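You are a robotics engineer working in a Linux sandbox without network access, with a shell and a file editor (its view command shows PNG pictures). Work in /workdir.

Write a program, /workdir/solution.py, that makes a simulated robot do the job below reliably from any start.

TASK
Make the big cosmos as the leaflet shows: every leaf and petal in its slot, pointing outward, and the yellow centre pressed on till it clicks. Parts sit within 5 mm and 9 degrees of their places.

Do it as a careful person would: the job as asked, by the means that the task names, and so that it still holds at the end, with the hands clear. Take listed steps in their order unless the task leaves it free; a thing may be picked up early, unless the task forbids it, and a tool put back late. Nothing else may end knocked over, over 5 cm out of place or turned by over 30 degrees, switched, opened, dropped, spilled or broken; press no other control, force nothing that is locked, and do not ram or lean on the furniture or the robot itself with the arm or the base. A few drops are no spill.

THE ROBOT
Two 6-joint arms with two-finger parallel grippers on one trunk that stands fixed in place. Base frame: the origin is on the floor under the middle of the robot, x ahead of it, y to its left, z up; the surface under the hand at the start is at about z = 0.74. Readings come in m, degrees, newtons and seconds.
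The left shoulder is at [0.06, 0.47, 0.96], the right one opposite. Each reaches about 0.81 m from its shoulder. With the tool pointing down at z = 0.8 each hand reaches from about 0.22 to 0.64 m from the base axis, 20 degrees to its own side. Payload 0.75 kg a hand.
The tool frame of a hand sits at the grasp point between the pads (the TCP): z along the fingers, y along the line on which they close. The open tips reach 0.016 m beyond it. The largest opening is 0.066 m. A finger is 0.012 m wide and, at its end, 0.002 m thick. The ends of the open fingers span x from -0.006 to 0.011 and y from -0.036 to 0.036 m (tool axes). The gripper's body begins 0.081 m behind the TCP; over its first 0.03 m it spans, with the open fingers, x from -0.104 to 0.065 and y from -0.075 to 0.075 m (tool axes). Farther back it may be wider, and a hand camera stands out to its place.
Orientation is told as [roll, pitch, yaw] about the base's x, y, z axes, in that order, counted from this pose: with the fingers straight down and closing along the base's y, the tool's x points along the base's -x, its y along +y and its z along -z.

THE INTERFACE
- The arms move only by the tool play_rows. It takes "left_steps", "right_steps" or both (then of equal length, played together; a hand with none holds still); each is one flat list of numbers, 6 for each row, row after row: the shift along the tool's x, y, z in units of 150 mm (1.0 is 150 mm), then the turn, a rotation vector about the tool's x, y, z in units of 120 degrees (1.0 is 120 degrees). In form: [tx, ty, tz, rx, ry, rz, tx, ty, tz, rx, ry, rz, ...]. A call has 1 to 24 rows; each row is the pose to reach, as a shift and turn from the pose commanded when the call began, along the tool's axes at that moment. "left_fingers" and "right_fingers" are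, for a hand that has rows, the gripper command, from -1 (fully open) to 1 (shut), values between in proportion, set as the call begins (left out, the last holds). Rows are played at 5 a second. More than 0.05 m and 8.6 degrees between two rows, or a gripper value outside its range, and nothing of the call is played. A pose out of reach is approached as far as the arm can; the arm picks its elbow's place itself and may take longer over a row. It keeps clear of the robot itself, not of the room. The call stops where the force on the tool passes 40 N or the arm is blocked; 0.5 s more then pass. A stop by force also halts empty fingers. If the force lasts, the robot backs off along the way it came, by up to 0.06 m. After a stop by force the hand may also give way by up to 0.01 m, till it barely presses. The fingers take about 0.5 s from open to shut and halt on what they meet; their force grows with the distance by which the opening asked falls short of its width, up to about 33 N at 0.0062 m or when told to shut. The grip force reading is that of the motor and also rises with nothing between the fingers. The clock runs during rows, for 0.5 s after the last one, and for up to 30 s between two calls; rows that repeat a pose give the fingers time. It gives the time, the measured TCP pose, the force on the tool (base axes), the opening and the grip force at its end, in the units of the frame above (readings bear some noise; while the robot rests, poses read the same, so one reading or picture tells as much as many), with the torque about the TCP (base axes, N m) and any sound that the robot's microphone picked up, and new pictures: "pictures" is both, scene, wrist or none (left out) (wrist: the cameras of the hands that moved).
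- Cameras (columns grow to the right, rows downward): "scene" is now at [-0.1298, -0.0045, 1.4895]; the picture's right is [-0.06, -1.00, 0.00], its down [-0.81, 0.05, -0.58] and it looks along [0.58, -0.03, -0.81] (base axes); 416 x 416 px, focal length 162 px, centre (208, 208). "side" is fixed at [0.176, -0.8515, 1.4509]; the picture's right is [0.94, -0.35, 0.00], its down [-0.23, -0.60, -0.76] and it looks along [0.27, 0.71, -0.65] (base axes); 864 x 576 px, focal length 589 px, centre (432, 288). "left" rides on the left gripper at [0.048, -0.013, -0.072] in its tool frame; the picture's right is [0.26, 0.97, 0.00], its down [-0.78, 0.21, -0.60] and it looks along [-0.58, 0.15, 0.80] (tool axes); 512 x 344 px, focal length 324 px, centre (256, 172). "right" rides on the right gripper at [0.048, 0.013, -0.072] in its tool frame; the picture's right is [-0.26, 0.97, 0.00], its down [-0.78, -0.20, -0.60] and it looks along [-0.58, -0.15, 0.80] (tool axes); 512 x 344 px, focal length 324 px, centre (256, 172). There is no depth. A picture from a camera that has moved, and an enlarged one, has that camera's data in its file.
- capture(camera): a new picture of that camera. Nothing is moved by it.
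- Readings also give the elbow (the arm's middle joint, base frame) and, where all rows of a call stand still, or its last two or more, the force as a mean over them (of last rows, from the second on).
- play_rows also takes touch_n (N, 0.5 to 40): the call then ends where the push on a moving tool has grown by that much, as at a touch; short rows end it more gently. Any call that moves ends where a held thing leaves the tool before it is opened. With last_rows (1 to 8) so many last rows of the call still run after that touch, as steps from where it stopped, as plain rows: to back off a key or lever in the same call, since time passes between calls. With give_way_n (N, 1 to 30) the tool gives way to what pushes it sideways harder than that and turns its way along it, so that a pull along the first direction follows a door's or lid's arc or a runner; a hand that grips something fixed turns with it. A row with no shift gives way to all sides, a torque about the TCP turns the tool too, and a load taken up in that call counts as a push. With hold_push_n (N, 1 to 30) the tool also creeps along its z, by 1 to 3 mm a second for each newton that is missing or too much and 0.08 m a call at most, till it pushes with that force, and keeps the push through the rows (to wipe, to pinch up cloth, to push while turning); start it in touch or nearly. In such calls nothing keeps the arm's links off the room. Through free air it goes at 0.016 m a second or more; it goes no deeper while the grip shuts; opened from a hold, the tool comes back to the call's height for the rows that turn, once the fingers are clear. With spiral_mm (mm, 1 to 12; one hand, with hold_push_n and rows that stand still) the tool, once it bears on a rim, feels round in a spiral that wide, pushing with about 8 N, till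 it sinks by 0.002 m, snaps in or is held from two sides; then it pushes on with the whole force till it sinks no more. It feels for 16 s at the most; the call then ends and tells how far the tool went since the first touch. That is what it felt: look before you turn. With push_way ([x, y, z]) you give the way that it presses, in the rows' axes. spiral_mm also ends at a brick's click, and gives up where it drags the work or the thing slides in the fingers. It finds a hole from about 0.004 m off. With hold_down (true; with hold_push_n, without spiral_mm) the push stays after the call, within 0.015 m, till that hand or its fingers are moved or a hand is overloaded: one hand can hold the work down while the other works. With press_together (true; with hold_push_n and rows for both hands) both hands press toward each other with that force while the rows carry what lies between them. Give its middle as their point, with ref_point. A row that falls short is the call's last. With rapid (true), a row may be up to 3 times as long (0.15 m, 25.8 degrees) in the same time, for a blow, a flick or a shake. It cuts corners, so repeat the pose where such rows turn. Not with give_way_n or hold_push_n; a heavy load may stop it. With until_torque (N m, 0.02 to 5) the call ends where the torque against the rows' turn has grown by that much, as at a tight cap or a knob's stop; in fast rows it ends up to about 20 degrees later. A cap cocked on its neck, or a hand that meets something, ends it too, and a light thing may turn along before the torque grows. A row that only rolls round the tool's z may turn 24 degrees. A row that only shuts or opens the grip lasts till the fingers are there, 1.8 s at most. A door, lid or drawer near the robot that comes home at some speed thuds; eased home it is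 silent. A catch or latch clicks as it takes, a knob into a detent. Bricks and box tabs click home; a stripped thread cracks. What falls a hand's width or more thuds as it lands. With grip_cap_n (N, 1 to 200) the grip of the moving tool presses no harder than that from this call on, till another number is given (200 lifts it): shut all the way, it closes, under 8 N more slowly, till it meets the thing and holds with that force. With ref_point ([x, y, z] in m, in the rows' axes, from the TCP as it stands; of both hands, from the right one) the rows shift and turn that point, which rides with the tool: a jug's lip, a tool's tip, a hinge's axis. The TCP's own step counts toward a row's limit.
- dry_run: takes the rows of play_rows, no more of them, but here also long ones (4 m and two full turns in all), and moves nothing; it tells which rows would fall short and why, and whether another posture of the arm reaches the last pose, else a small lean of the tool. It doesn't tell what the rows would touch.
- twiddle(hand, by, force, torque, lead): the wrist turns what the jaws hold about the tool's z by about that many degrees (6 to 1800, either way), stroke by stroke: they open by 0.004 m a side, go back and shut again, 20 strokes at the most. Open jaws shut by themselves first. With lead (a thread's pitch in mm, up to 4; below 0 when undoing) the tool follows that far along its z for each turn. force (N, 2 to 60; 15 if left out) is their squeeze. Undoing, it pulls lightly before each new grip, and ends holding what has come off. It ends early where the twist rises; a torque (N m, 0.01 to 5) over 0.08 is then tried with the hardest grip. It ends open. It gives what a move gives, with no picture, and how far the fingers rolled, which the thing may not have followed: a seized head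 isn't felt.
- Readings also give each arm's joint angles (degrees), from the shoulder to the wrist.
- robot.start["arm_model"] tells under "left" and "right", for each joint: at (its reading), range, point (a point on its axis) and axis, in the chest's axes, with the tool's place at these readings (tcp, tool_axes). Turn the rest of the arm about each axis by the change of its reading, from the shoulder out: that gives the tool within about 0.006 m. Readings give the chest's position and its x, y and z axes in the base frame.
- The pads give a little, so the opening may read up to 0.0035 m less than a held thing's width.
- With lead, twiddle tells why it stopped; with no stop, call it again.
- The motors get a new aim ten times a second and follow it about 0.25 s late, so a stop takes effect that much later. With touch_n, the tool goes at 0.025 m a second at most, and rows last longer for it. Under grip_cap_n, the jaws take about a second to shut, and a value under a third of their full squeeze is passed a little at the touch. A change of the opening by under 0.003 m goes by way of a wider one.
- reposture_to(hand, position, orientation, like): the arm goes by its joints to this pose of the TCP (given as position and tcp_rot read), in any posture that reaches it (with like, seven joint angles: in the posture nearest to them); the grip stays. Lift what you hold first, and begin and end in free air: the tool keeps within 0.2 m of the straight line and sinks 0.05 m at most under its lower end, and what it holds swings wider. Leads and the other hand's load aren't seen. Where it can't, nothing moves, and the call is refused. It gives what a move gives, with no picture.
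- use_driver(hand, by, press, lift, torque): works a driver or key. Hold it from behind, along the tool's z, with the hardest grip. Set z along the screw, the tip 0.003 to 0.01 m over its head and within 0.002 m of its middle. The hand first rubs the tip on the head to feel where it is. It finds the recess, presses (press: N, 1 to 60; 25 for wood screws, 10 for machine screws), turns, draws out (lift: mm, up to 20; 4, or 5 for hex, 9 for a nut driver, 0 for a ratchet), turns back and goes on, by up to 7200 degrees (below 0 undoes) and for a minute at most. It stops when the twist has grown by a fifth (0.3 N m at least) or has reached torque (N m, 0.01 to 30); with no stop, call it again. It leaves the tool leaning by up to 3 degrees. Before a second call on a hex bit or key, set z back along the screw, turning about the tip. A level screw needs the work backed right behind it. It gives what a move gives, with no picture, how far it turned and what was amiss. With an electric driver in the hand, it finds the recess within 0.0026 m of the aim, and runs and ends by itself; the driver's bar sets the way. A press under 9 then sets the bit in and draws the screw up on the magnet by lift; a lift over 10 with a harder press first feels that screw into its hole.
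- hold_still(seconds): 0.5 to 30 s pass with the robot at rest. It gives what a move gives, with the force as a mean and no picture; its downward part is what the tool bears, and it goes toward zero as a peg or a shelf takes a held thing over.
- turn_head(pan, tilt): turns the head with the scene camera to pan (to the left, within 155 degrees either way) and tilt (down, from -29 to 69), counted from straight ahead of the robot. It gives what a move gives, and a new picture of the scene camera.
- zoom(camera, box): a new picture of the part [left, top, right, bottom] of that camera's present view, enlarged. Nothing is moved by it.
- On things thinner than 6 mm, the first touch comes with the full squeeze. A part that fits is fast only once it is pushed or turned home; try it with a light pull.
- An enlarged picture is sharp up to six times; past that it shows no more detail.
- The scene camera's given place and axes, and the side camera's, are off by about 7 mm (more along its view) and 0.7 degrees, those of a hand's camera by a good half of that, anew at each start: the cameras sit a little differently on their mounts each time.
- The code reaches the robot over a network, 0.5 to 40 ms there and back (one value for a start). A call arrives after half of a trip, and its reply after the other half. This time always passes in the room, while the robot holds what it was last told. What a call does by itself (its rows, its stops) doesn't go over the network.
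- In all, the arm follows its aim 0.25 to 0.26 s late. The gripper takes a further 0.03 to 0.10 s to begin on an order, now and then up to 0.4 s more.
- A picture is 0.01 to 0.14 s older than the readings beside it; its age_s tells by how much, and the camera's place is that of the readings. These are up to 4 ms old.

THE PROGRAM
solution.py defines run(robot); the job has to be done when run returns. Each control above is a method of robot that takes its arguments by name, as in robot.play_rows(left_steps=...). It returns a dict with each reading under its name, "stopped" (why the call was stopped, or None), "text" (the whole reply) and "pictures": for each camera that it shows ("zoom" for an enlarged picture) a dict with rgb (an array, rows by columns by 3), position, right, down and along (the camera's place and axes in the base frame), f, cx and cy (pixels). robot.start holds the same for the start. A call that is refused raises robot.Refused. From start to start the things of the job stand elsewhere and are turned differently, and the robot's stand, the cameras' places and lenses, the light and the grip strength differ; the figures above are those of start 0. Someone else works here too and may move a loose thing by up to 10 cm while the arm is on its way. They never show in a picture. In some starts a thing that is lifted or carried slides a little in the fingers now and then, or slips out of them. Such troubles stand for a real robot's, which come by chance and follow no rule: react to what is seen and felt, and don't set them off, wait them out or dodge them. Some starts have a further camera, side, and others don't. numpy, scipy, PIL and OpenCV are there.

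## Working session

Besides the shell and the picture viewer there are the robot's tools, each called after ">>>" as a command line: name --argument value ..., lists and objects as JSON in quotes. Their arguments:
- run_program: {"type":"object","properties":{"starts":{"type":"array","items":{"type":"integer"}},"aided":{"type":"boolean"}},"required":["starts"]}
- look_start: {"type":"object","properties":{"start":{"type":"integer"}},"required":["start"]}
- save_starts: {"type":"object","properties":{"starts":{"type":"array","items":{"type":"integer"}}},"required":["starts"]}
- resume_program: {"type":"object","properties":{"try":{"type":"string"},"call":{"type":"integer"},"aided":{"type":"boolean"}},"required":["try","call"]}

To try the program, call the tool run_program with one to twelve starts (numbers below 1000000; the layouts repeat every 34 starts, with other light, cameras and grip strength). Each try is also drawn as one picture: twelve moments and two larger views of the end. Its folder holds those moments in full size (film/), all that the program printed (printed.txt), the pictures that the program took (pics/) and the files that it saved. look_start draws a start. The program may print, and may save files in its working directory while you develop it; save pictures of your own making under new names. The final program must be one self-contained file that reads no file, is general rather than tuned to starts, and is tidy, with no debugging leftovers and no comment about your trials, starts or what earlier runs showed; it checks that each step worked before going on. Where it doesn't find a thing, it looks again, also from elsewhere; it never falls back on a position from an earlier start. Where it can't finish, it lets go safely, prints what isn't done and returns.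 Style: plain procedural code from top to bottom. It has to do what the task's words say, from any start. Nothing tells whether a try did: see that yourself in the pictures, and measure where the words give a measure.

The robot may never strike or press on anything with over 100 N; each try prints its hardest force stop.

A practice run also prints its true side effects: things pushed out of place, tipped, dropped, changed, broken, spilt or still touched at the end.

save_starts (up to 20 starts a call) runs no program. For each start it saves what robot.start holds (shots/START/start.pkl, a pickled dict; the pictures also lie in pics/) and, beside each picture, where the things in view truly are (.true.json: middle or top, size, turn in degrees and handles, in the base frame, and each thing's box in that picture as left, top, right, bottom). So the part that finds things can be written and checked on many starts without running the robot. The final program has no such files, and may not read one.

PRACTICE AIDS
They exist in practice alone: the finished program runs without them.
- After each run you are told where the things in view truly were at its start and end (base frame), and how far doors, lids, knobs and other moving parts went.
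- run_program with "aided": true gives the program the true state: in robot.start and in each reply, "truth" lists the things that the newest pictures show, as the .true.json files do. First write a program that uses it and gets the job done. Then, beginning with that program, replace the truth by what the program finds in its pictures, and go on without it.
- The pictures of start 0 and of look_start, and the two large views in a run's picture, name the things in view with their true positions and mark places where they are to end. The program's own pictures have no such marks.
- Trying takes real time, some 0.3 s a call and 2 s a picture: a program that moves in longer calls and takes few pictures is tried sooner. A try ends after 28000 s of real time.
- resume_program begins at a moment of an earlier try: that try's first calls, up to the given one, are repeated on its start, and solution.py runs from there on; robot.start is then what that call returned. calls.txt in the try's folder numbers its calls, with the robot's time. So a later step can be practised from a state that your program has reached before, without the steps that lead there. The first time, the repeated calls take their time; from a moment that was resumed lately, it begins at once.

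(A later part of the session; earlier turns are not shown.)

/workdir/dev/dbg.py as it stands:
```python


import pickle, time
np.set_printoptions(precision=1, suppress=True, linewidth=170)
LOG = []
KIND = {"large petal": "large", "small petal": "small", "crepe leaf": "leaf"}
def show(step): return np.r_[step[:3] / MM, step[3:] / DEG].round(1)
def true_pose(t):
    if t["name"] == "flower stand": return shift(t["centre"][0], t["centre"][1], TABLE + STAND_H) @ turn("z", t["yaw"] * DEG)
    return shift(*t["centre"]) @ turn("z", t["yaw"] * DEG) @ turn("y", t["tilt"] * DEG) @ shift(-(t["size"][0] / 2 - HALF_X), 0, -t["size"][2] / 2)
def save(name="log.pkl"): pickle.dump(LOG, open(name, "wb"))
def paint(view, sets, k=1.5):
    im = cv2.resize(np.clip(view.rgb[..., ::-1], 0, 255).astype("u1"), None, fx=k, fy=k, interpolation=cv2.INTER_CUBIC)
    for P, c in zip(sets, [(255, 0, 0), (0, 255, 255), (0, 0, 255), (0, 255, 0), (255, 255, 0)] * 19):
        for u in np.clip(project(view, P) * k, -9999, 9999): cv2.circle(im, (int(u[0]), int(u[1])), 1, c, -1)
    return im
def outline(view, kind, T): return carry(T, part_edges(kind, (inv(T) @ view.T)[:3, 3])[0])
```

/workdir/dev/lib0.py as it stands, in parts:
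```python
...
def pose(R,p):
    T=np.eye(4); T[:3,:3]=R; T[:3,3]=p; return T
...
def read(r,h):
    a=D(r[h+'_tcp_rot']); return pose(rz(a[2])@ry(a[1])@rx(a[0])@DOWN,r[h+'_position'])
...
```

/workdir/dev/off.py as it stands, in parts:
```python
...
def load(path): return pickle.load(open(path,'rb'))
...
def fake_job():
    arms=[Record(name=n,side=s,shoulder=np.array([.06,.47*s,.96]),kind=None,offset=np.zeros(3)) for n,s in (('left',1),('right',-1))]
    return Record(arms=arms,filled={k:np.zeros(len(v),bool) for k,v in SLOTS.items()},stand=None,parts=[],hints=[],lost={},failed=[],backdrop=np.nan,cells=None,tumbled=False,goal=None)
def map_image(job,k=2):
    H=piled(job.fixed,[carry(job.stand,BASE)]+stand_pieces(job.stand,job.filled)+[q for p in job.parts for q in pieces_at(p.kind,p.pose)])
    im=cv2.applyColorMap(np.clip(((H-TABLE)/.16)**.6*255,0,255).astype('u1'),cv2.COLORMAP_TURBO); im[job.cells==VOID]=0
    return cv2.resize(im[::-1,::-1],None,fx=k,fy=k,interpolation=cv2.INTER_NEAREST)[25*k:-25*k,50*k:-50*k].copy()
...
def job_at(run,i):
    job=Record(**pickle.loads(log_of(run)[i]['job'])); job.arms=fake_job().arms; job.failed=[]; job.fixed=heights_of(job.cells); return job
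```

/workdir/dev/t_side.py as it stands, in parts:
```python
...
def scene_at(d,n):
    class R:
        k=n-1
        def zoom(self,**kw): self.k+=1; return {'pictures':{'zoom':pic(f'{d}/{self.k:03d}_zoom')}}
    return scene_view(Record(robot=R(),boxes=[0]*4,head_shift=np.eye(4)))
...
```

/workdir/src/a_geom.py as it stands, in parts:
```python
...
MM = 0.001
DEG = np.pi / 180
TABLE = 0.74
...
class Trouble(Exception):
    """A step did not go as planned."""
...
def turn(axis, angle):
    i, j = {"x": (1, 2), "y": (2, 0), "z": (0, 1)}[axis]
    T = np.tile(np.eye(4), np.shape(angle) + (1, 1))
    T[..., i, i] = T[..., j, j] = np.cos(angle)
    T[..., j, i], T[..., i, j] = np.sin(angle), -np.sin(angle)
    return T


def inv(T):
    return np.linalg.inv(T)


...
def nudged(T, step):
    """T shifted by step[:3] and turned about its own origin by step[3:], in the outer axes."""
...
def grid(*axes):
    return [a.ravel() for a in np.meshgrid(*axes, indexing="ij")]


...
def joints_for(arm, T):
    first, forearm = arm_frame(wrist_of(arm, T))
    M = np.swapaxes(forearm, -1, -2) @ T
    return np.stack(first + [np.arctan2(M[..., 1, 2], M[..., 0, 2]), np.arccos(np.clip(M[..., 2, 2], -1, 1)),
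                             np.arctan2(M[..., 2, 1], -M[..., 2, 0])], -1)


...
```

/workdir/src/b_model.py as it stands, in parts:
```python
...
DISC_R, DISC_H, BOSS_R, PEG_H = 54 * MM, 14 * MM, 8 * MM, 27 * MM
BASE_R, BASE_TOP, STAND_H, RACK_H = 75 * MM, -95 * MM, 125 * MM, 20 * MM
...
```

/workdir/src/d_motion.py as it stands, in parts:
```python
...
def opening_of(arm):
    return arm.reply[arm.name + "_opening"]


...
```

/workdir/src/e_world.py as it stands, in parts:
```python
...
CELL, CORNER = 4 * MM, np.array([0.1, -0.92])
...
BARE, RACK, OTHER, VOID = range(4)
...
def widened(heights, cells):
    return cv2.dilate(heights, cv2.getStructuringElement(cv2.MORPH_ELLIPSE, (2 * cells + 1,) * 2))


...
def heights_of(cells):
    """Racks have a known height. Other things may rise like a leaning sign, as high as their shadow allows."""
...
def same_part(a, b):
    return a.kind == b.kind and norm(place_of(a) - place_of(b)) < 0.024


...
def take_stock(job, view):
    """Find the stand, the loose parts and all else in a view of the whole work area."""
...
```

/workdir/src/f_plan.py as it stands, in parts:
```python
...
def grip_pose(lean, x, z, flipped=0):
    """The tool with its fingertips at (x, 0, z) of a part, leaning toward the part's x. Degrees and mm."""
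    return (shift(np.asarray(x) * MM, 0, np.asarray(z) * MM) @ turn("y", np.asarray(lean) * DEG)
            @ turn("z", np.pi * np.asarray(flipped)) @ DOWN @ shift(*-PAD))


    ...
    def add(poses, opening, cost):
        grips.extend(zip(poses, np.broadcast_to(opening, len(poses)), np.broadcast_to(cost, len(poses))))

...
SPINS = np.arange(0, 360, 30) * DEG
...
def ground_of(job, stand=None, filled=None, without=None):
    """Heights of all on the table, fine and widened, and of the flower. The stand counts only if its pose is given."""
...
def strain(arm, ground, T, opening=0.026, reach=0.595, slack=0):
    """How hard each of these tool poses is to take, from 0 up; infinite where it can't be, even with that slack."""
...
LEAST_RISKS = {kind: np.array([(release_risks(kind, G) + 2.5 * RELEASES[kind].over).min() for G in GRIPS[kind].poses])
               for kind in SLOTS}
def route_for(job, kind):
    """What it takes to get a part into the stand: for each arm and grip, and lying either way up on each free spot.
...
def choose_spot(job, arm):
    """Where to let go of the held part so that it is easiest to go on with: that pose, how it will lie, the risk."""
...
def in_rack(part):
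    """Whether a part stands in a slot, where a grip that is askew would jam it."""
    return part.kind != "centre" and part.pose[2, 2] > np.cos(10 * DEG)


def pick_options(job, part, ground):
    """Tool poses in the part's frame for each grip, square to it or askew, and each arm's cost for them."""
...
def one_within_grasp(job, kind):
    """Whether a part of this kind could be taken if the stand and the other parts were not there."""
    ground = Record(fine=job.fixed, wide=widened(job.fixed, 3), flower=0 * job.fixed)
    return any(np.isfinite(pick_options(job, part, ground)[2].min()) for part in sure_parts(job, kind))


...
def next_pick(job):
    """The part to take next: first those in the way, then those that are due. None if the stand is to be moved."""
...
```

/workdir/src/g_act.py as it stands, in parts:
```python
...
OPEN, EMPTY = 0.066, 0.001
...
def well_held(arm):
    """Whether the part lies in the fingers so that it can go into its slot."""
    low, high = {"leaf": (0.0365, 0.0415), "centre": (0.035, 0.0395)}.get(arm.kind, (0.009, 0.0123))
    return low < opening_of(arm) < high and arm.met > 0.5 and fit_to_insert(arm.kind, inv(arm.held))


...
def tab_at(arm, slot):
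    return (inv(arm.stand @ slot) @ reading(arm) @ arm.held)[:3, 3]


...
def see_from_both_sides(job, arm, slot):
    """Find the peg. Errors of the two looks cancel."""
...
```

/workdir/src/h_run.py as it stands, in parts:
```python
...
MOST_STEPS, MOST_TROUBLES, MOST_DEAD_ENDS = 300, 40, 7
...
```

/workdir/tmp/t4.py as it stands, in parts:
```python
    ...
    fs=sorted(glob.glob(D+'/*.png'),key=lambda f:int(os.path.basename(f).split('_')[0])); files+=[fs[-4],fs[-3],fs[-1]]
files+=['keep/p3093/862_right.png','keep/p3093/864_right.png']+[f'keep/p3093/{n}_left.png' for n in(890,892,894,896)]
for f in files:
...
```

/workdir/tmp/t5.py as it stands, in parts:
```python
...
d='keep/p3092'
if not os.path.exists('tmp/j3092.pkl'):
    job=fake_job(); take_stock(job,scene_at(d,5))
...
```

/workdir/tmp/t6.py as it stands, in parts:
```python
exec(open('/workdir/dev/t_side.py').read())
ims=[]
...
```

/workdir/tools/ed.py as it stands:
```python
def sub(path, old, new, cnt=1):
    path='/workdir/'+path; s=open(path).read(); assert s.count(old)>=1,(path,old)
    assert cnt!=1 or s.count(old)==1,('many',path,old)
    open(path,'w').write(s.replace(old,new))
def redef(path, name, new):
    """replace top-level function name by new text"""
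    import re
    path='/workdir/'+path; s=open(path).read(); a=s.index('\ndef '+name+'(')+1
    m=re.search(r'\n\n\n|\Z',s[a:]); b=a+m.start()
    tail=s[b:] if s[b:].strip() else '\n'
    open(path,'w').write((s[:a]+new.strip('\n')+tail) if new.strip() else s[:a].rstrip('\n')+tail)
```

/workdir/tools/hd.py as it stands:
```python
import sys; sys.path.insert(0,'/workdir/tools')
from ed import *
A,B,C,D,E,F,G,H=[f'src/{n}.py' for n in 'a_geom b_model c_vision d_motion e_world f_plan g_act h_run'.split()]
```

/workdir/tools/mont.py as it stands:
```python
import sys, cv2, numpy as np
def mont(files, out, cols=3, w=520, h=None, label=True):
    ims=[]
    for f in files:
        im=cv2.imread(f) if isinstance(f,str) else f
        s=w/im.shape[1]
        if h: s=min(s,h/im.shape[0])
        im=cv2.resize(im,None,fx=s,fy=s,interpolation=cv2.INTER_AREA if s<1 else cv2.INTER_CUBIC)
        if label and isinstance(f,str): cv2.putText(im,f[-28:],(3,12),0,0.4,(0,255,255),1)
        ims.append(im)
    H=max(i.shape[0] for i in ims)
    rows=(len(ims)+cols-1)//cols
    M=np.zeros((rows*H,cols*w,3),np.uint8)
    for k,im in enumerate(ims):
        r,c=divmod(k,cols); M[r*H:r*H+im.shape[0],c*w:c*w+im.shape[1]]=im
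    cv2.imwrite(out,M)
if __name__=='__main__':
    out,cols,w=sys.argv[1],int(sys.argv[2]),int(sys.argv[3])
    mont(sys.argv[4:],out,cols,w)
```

```bash
cd /workdir; rm -rf keep/src_047; cp -r src keep/src_047; cp tools/hd.py tmp/e19.py; cat >> tmp/e19.py <<'E'
sub(F,'''        about, lean = grid(SPINS, (25, 12, 0, -12, -24, -35, -43, -52))
        add(turn("z", about) @ grip_pose(lean, -4 * np.sin(lean * DEG), 4), 0.056, abs(lean) / 150)
''','''        about, lean = grid(SPINS, (25, 12, 0, -12, -24, -35, -43, -48, -52))
        z = np.interp(lean, (-52, -35), (7, 4))
        add(turn("z", about) @ grip_pose(lean, -4 * np.sin(lean * DEG), z), 0.056, abs(lean) / 150)
''')
sub(F,'''    level = np.select([ndimage.binary_erosion(job.cells == label, iterations=4) for label in (BARE, RACK)],
''','''    margin = 0.04 if kind == "centre" else 0.017
    level = np.select([CELL * ndimage.distance_transform_edt(job.cells == label) > margin for label in (BARE, RACK)],
''')
sub(F,'''    if part.kind == "centre":
        yaw = roll = np.zeros(1)
    elif in_rack(part):
''','''    if part.kind == "centre" or in_rack(part):
''')
sub(F,'''strain(arm, ground, poses, opening) + cost for''','''strain(arm, ground, poses, opening, slack=job.slack) + cost for''')
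sub(G,'''def use(job, arm):
''','''def has_lost_part(arm):
    """Whether the fingers have shut farther than their part allows. In the centre's stead they may hold the boss."""
    return opening_of(arm) < (2 * BOSS_R + 0.002 if arm.kind == "centre" else EMPTY)


def use(job, arm):
''')
sub(G,'''        if opening_of(arm) < EMPTY:
            raise Trouble(f"the {arm.kind} part has left the hand")''','''        if has_lost_part(arm):
            raise Trouble(f"the {arm.kind} part has left the hand")''')
sub(G,'''< 0.35 or opening_of(arm) < EMPTY:''','''< 0.35 or has_lost_part(arm):''')
sub(G,'''    if met < 0.4 or opening_of(arm) < EMPTY:''','''    if met < 0.4 or has_lost_part(arm):''')
sub(G,'''    job.failed = [other for other in job.failed if not same_part(other.part, part)]''',
'''    job.failed, job.slack = [other for other in job.failed if not same_part(other.part, part)], 0''')
sub(G,'''        see_from_both_sides(job, arm, slot)
        if not well_held(arm):
            break
''','''        see_from_both_sides(job, arm, slot)
        if not well_held(arm) or arm.met < 0.9 - 0.1 * job.misses["centre"][0]:  # a tilt shows as a poor fit
            break
''')
sub(G,'''                return True
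            if -tab_at(arm, slot)[2] < least:
''','''                return True
            if has_lost_part(arm):
                raise Trouble("the centre part has left the hand")
            if -tab_at(arm, slot)[2] < least or not well_held(arm):
''')
sub(H,'''        if arm.kind and opening_of(arm) < EMPTY:''','''        if arm.kind and has_lost_part(arm):''')
sub(H,'''    if not one_within_grasp(job, kind):
        job.dead_ends.append(job.stand)
        raise Trouble(f"a {kind} part lies beyond reach")
''','''    while not one_within_grasp(job, kind):
        if job.slack >= MOST_SLACK:
            job.dead_ends, job.slack = job.dead_ends + [job.stand], 0
            raise Trouble(f"a {kind} part lies beyond reach")
        job.slack += 0.5
''')
sub(H,'''MOST_STEPS, MOST_TROUBLES, MOST_DEAD_ENDS = 300, 40, 7''','''MOST_STEPS, MOST_TROUBLES, MOST_DEAD_ENDS, MOST_SLACK = 300, 40, 7, 3.5''')
sub(H,'''        filled={kind: np.zeros(len(slots), bool)''','''        slack=0,  # how far the planning's margins are given up for a part that can't be taken otherwise
        filled={kind: np.zeros(len(slots), bool)''')
E
python tmp/e19.py; sed -i 's/tumbled=False,goal=None)/tumbled=False,goal=None,slack=0)/; s/job.arms=fake_job().arms; job.failed=\[\]/job.arms=fake_job().arms; job.slack=0; job.failed=[]/' dev/off.py
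cat > tmp/t7.py <<'E'
exec(open('/workdir/dev/t_side.py').read())
job=load('tmp/j3092.pkl'); job.slack=0; job.in_vain=0; job.dead_ends=[]; job.may_slide=False
while not one_within_grasp(job,'centre'): job.slack+=.5
p=next_pick(job); T=p.part.pose@p.pose; print('3092 slack',job.slack,p.arm.name,p.grip%9,p.cost,joints_for(p.arm,T)/DEG,joints_for(p.arm,nudged(T,[-.011,-.013,0]))/DEG)
d='keep/p3093'; job=fake_job(); take_stock(job,scene_at(d,5))
for k in('leaf','large','small'): job.filled[k][:]=True
job.stand=None; job.parts=[]; take_stock(job,scene_at(d,845)); job.in_vain=0; job.dead_ends=[]; job.may_slide=False
def report(name,job):
    p=next_pick(job)
    if p is None: print(name,'slide'); return
    r=route_for(job,'centre'); a=p.arm; a.kind='centre'; a.held=inv(p.pose); job.parts=[]
    rel,spot,risk=choose_spot(job,a); a.kind=None
    print(name,a.name,f'cost{p.cost:.2f} direct{r.direct[int(a.side<0),p.grip]:.2f} spots{len(r.spots)}',(spot[:3,3]/MM).round(),risk,(job.stand[:2,3]/MM).round())
report(3093,job)
for f in sorted(glob.glob('runs/03[68]*/log.pkl')):
    L=load(f); js=[pickle.loads(e['job']) for e in L if 'job' in e]
    js=[j for j in js if j['filled']['small'].all() and not j['filled']['centre'].all()]
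    if not js: continue
    job=Record(**js[-1]); job.arms=fake_job().arms; job.slack=0; job.failed=[]; job.fixed=heights_of(job.cells); job.in_vain=0; job.dead_ends=[]; job.may_slide=False; job.goal=None
    report(f[5:-8],job)
E
time python tmp/t7.py
```

```text
Traceback (most recent call last):
  File "/workdir/tmp/t7.py", line 4, in <module>
    p=next_pick(job); T=p.part.pose@p.pose; print('3092 slack',job.slack,p.arm.name,p.grip%9,p.cost,joints_for(p.arm,T)/DEG,joints_for(p.arm,nudged(T,[-.011,-.013,0]))/DEG)
                        ^^^^^^
AttributeError: 'NoneType' object has no attribute 'part'

real	0m2.865s
user	0m2.527s
sys	0m0.295s
```

```bash
cd /workdir; cat > tmp/t8.py <<'E'
exec(open('/workdir/dev/t_side.py').read())
job=load('tmp/j3092.pkl'); job.slack=0; job.in_vain=0; job.dead_ends=[]; job.may_slide=False
r=route_for(job,'centre'); print(r.aside[1].reshape(12,9).round(1)[:3],LEAST_RISKS['centre'][:9])
p=job.parts[0]
for job.slack in np.arange(0,4,.5):
    out=[]
    for g in (Record(fine=job.fixed, wide=widened(job.fixed, 3), flower=0 * job.fixed),ground_of(job,job.stand,without=p)):
        c=pick_options(job,p,g)[2]; out.append([tuple(map(int,i)) for i in np.argwhere(np.isfinite(c))][:12])
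    print(job.slack,out)
print(len(job.parts))
E
python tmp/t8.py
```

```text
[[inf inf inf inf inf inf inf inf inf]
 [inf inf inf inf inf inf inf inf inf]
 [inf inf inf inf inf inf inf inf inf]] [0. 0. 0. 0. 0. 0. 0. 0. 0.]
0.0 [[], []]
0.5 [[], []]
1.0 [[], []]
1.5 [[], []]
2.0 [[(1, 0, 17), (1, 2, 17), (1, 4, 17)], [(1, 0, 17), (1, 2, 17), (1, 4, 17)]]
2.5 [[(1, 0, 17), (1, 1, 17), (1, 2, 17), (1, 4, 17)], [(1, 0, 17), (1, 1, 17), (1, 2, 17), (1, 4, 17)]]
3.0 [[(1, 0, 16), (1, 0, 17), (1, 1, 17), (1, 2, 16), (1, 2, 17), (1, 3, 17), (1, 3, 26), (1, 4, 16), (1, 4, 17)], [(1, 0, 16), (1, 0, 17), (1, 1, 17), (1, 2, 16), (1, 2, 17), (1, 3, 26), (1, 4, 16), (1, 4, 17)]]
3.5 [[(1, 0, 16), (1, 0, 17), (1, 1, 16), (1, 1, 17), (1, 2, 16), (1, 2, 17), (1, 3, 17), (1, 3, 26), (1, 4, 16), (1, 4, 17)], [(1, 0, 16), (1, 0, 17), (1, 1, 16), (1, 1, 17), (1, 2, 16), (1, 2, 17), (1, 3, 26), (1, 4, 16), (1, 4, 17)]]
1
```

```bash
cd /workdir; cat > tmp/t8.py <<'E'
exec(open('/workdir/dev/t_side.py').read())
job=load('tmp/j3092.pkl'); job.slack=0; job.in_vain=0; job.dead_ends=[]; job.may_slide=False
r=route_for(job,'centre'); print(r.direct.min(1),len(r.spots))
im=map_image(job,3)
for s,v in zip(r.spots,r.values[0]):
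    i,j=(s[:2,3]-CORNER)/CELL; cv2.circle(im,(int((459.5-j)*3)-150,int((219.5-i)*3)-75),4,(0,255,0) if np.isfinite(v) else (255,255,255),-1)
cv2.imwrite('tmp/a.png',im)
E
python tmp/t8.py
```

```text
[ 0. inf] 159
```

View /workdir/tmp/a.png

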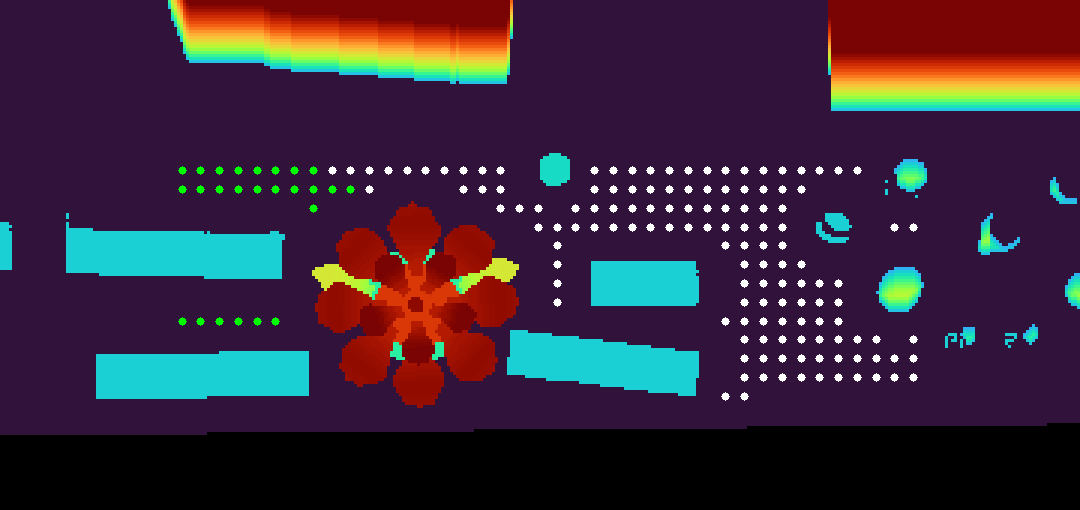

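```bash
cd /workdir; cp tools/hd.py tmp/e20.py; cat >> tmp/e20.py <<'E'
sub(F,'''    margin = 0.04 if kind == "centre" else 0.017
    level = np.select([CELL * ndimage.distance_transform_edt(job.cells == label) > margin for label in (BARE, RACK)],
                      [TABLE, TABLE + RACK_H], np.nan)
''','''    on_table, on_rack = (CELL * ndimage.distance_transform_edt(job.cells == label) for label in (BARE, RACK))
    level = np.select([on_table > (0.035 if kind == "centre" else 0.0162), on_rack > 0.0162],
                      [TABLE, TABLE + RACK_H], np.nan)
''')
E
python tmp/e20.py; time python tmp/t7.py
```

```text
3092 slack 2.0 right 8 2.820785119636504 [ 39.1  70.8  42.4 -24.8  16.9  29.7] [ 38.8  66.   52.5 -34.1  12.1  39.1]
3093 right cost1.70 directinf spots292 [300.  25. 740.] 0.0 [449. 159.]
036_start54 right cost0.15 direct0.01 spots241 [ 350. -500.  740.] 0.0 [396. -64.]
036_start55 right cost0.51 direct0.01 spots203 [ 350. -500.  740.] 0.0 [467. -62.]
036_start56 left cost0.60 direct0.23 spots281 [375. 425. 740.] 0.0 [417. -73.]
036_start57 right cost0.28 direct0.01 spots168 [ 450. -400.  740.] 0.0 [ 551. -135.]
036_start58 right cost0.57 direct0.11 spots164 [ 400. -500.  740.] 0.0 [451.  24.]
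036_start59 right cost1.88 directinf spots275 [ 475. -500.  740.] 0.0 [431. -25.]
036_start60 right cost0.38 direct0.12 spots283 [ 325. -400.  740.] 0.0 [410.   0.]
036_start61 left cost0.37 direct0.06 spots310 [300. 225. 740.] 0.0 [440.  35.]
036_start62 right cost0.28 direct0.04 spots307 [ 350. -500.  740.] 0.0 [ 453. -107.]
036_start63 right cost0.39 direct0.04 spots256 [ 350. -500.  740.] 0.0 [448. -48.]
036_start64 left cost0.19 direct0.00 spots339 [375. 475. 740.] 0.0 [344.  44.]
036_start65 right cost0.53 direct0.01 spots269 [ 350. -500.  740.] 0.0 [451. -27.]
038_start103 right cost0.51 direct0.05 spots313 [ 325. -500.  740.] 0.0 [412.  46.]
038_start106 right cost0.21 direct0.02 spots287 [ 350. -500.  740.] 0.0 [402. -62.]
038_start108 right cost0.51 direct0.04 spots271 [ 300. -400.  740.] 0.0 [425.  28.]
038_start118 right cost1.81 directinf spots150 [ 450. -500.  740.] 0.0 [474. -23.]
038_start120 left cost0.10 direct0.08 spots273 [350.  75. 740.] 0.0 [594. 367.]
038_start79 right cost0.54 direct0.01 spots214 [ 425. -500.  740.] 0.0 [ 466. -143.]
038_start81 right cost0.26 direct0.00 spots233 [ 350. -500.  740.] 0.0 [400. -71.]
038_start83 right cost0.37 direct0.02 spots150 [ 400. -500.  740.] 0.0 [ 558. -189.]
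038_start85 right cost0.35 direct0.04 spots330 [ 300. -500.  740.] 0.0 [356.  77.]
038_start87 right cost0.47 direct0.04 spots305 [ 300. -500.  740.] 0.0 [409.  46.]
038_start92 right cost0.51 direct0.12 spots155 [ 400. -500.  740.] 0.0 [480.   0.]
038_start93 right cost2.02 directinf spots265 [ 475. -500.  740.] 0.0 [446. -25.]
real	0m44.318s
user	0m45.561s
sys	0m0.707s
```

```bash
cd /workdir; cat src/*.py > solution.py; python tools/lint.py; python -m py_compile solution.py && wc -l solution.py; diff final_047.py solution.py; df -h /workdir | tail -1
```

```text
unused ['run']
undefined {'np', 'ndimage', 'Record', 'Rotation', 'cv2'}
long [] lines 2157
fields never read set()
2157 solution.py
1108,1109c1108,1110
<         about, lean = grid(SPINS, (25, 12, 0, -12, -24, -35, -43, -52))
<         add(turn("z", about) @ grip_pose(lean, -4 * np.sin(lean * DEG), 4), 0.056, abs(lean) / 150)
---
>         about, lean = grid(SPINS, (25, 12, 0, -12, -24, -35, -43, -48, -52))
>         z = np.interp(lean, (-52, -35), (7, 4))
>         add(turn("z", about) @ grip_pose(lean, -4 * np.sin(lean * DEG), z), 0.056, abs(lean) / 150)
1230c1231,1232
<     level = np.select([ndimage.binary_erosion(job.cells == label, iterations=4) for label in (BARE, RACK)],
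---
>     on_table, on_rack = (CELL * ndimage.distance_transform_edt(job.cells == label) for label in (BARE, RACK))
>     level = np.select([on_table > (0.035 if kind == "centre" else 0.0162), on_rack > 0.0162],
1351,1353c1353
<     if part.kind == "centre":
<         yaw = roll = np.zeros(1)
<     elif in_rack(part):
---
>     if part.kind == "centre" or in_rack(part):
1366c1366
<     costs = np.array([strain(arm, ground, poses, opening) + cost for arm in job.arms])
---
>     costs = np.array([strain(arm, ground, poses, opening, slack=job.slack) + cost for arm in job.arms])
1577a1578,1582
> def has_lost_part(arm):
>     """Whether the fingers have shut farther than their part allows. In the centre's stead they may hold the boss."""
>     return opening_of(arm) < (2 * BOSS_R + 0.002 if arm.kind == "centre" else EMPTY)
> 
> 
1786c1791
<     if met < 0.4 or opening_of(arm) < EMPTY:
---
>     if met < 0.4 or has_lost_part(arm):
1788c1793
<     job.failed = [other for other in job.failed if not same_part(other.part, part)]
---
>     job.failed, job.slack = [other for other in job.failed if not same_part(other.part, part)], 0
1810c1815
<         if opening_of(arm) < EMPTY:
---
>         if has_lost_part(arm):
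1875c1880
<     if see_held(arm, held_views) < 0.35 or opening_of(arm) < EMPTY:
---
>     if see_held(arm, held_views) < 0.35 or has_lost_part(arm):
1944c1949
<         if not well_held(arm):
---
>         if not well_held(arm) or arm.met < 0.9 - 0.1 * job.misses["centre"][0]:  # a tilt shows as a poor fit
1954c1959,1961
<             if -tab_at(arm, slot)[2] < least:
---
>             if has_lost_part(arm):
>                 raise Trouble("the centre part has left the hand")
>             if -tab_at(arm, slot)[2] < least or not well_held(arm):
2006c2013
< MOST_STEPS, MOST_TROUBLES, MOST_DEAD_ENDS = 300, 40, 7
---
> MOST_STEPS, MOST_TROUBLES, MOST_DEAD_ENDS, MOST_SLACK = 300, 40, 7, 3.5
2067,2069c2074,2078
<     if not one_within_grasp(job, kind):
<         job.dead_ends.append(job.stand)
<         raise Trouble(f"a {kind} part lies beyond reach")
---
>     while not one_within_grasp(job, kind):
>         if job.slack >= MOST_SLACK:
>             job.dead_ends, job.slack = job.dead_ends + [job.stand], 0
>             raise Trouble(f"a {kind} part lies beyond reach")
>         job.slack += 0.5
2078c2087
<         if arm.kind and opening_of(arm) < EMPTY:
---
>         if arm.kind and has_lost_part(arm):
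2139a2149
>         slack=0,  # how far the planning's margins are given up for a part that can't be taken otherwise
/dev/vda        252G  6.5G   75G   8% /
```

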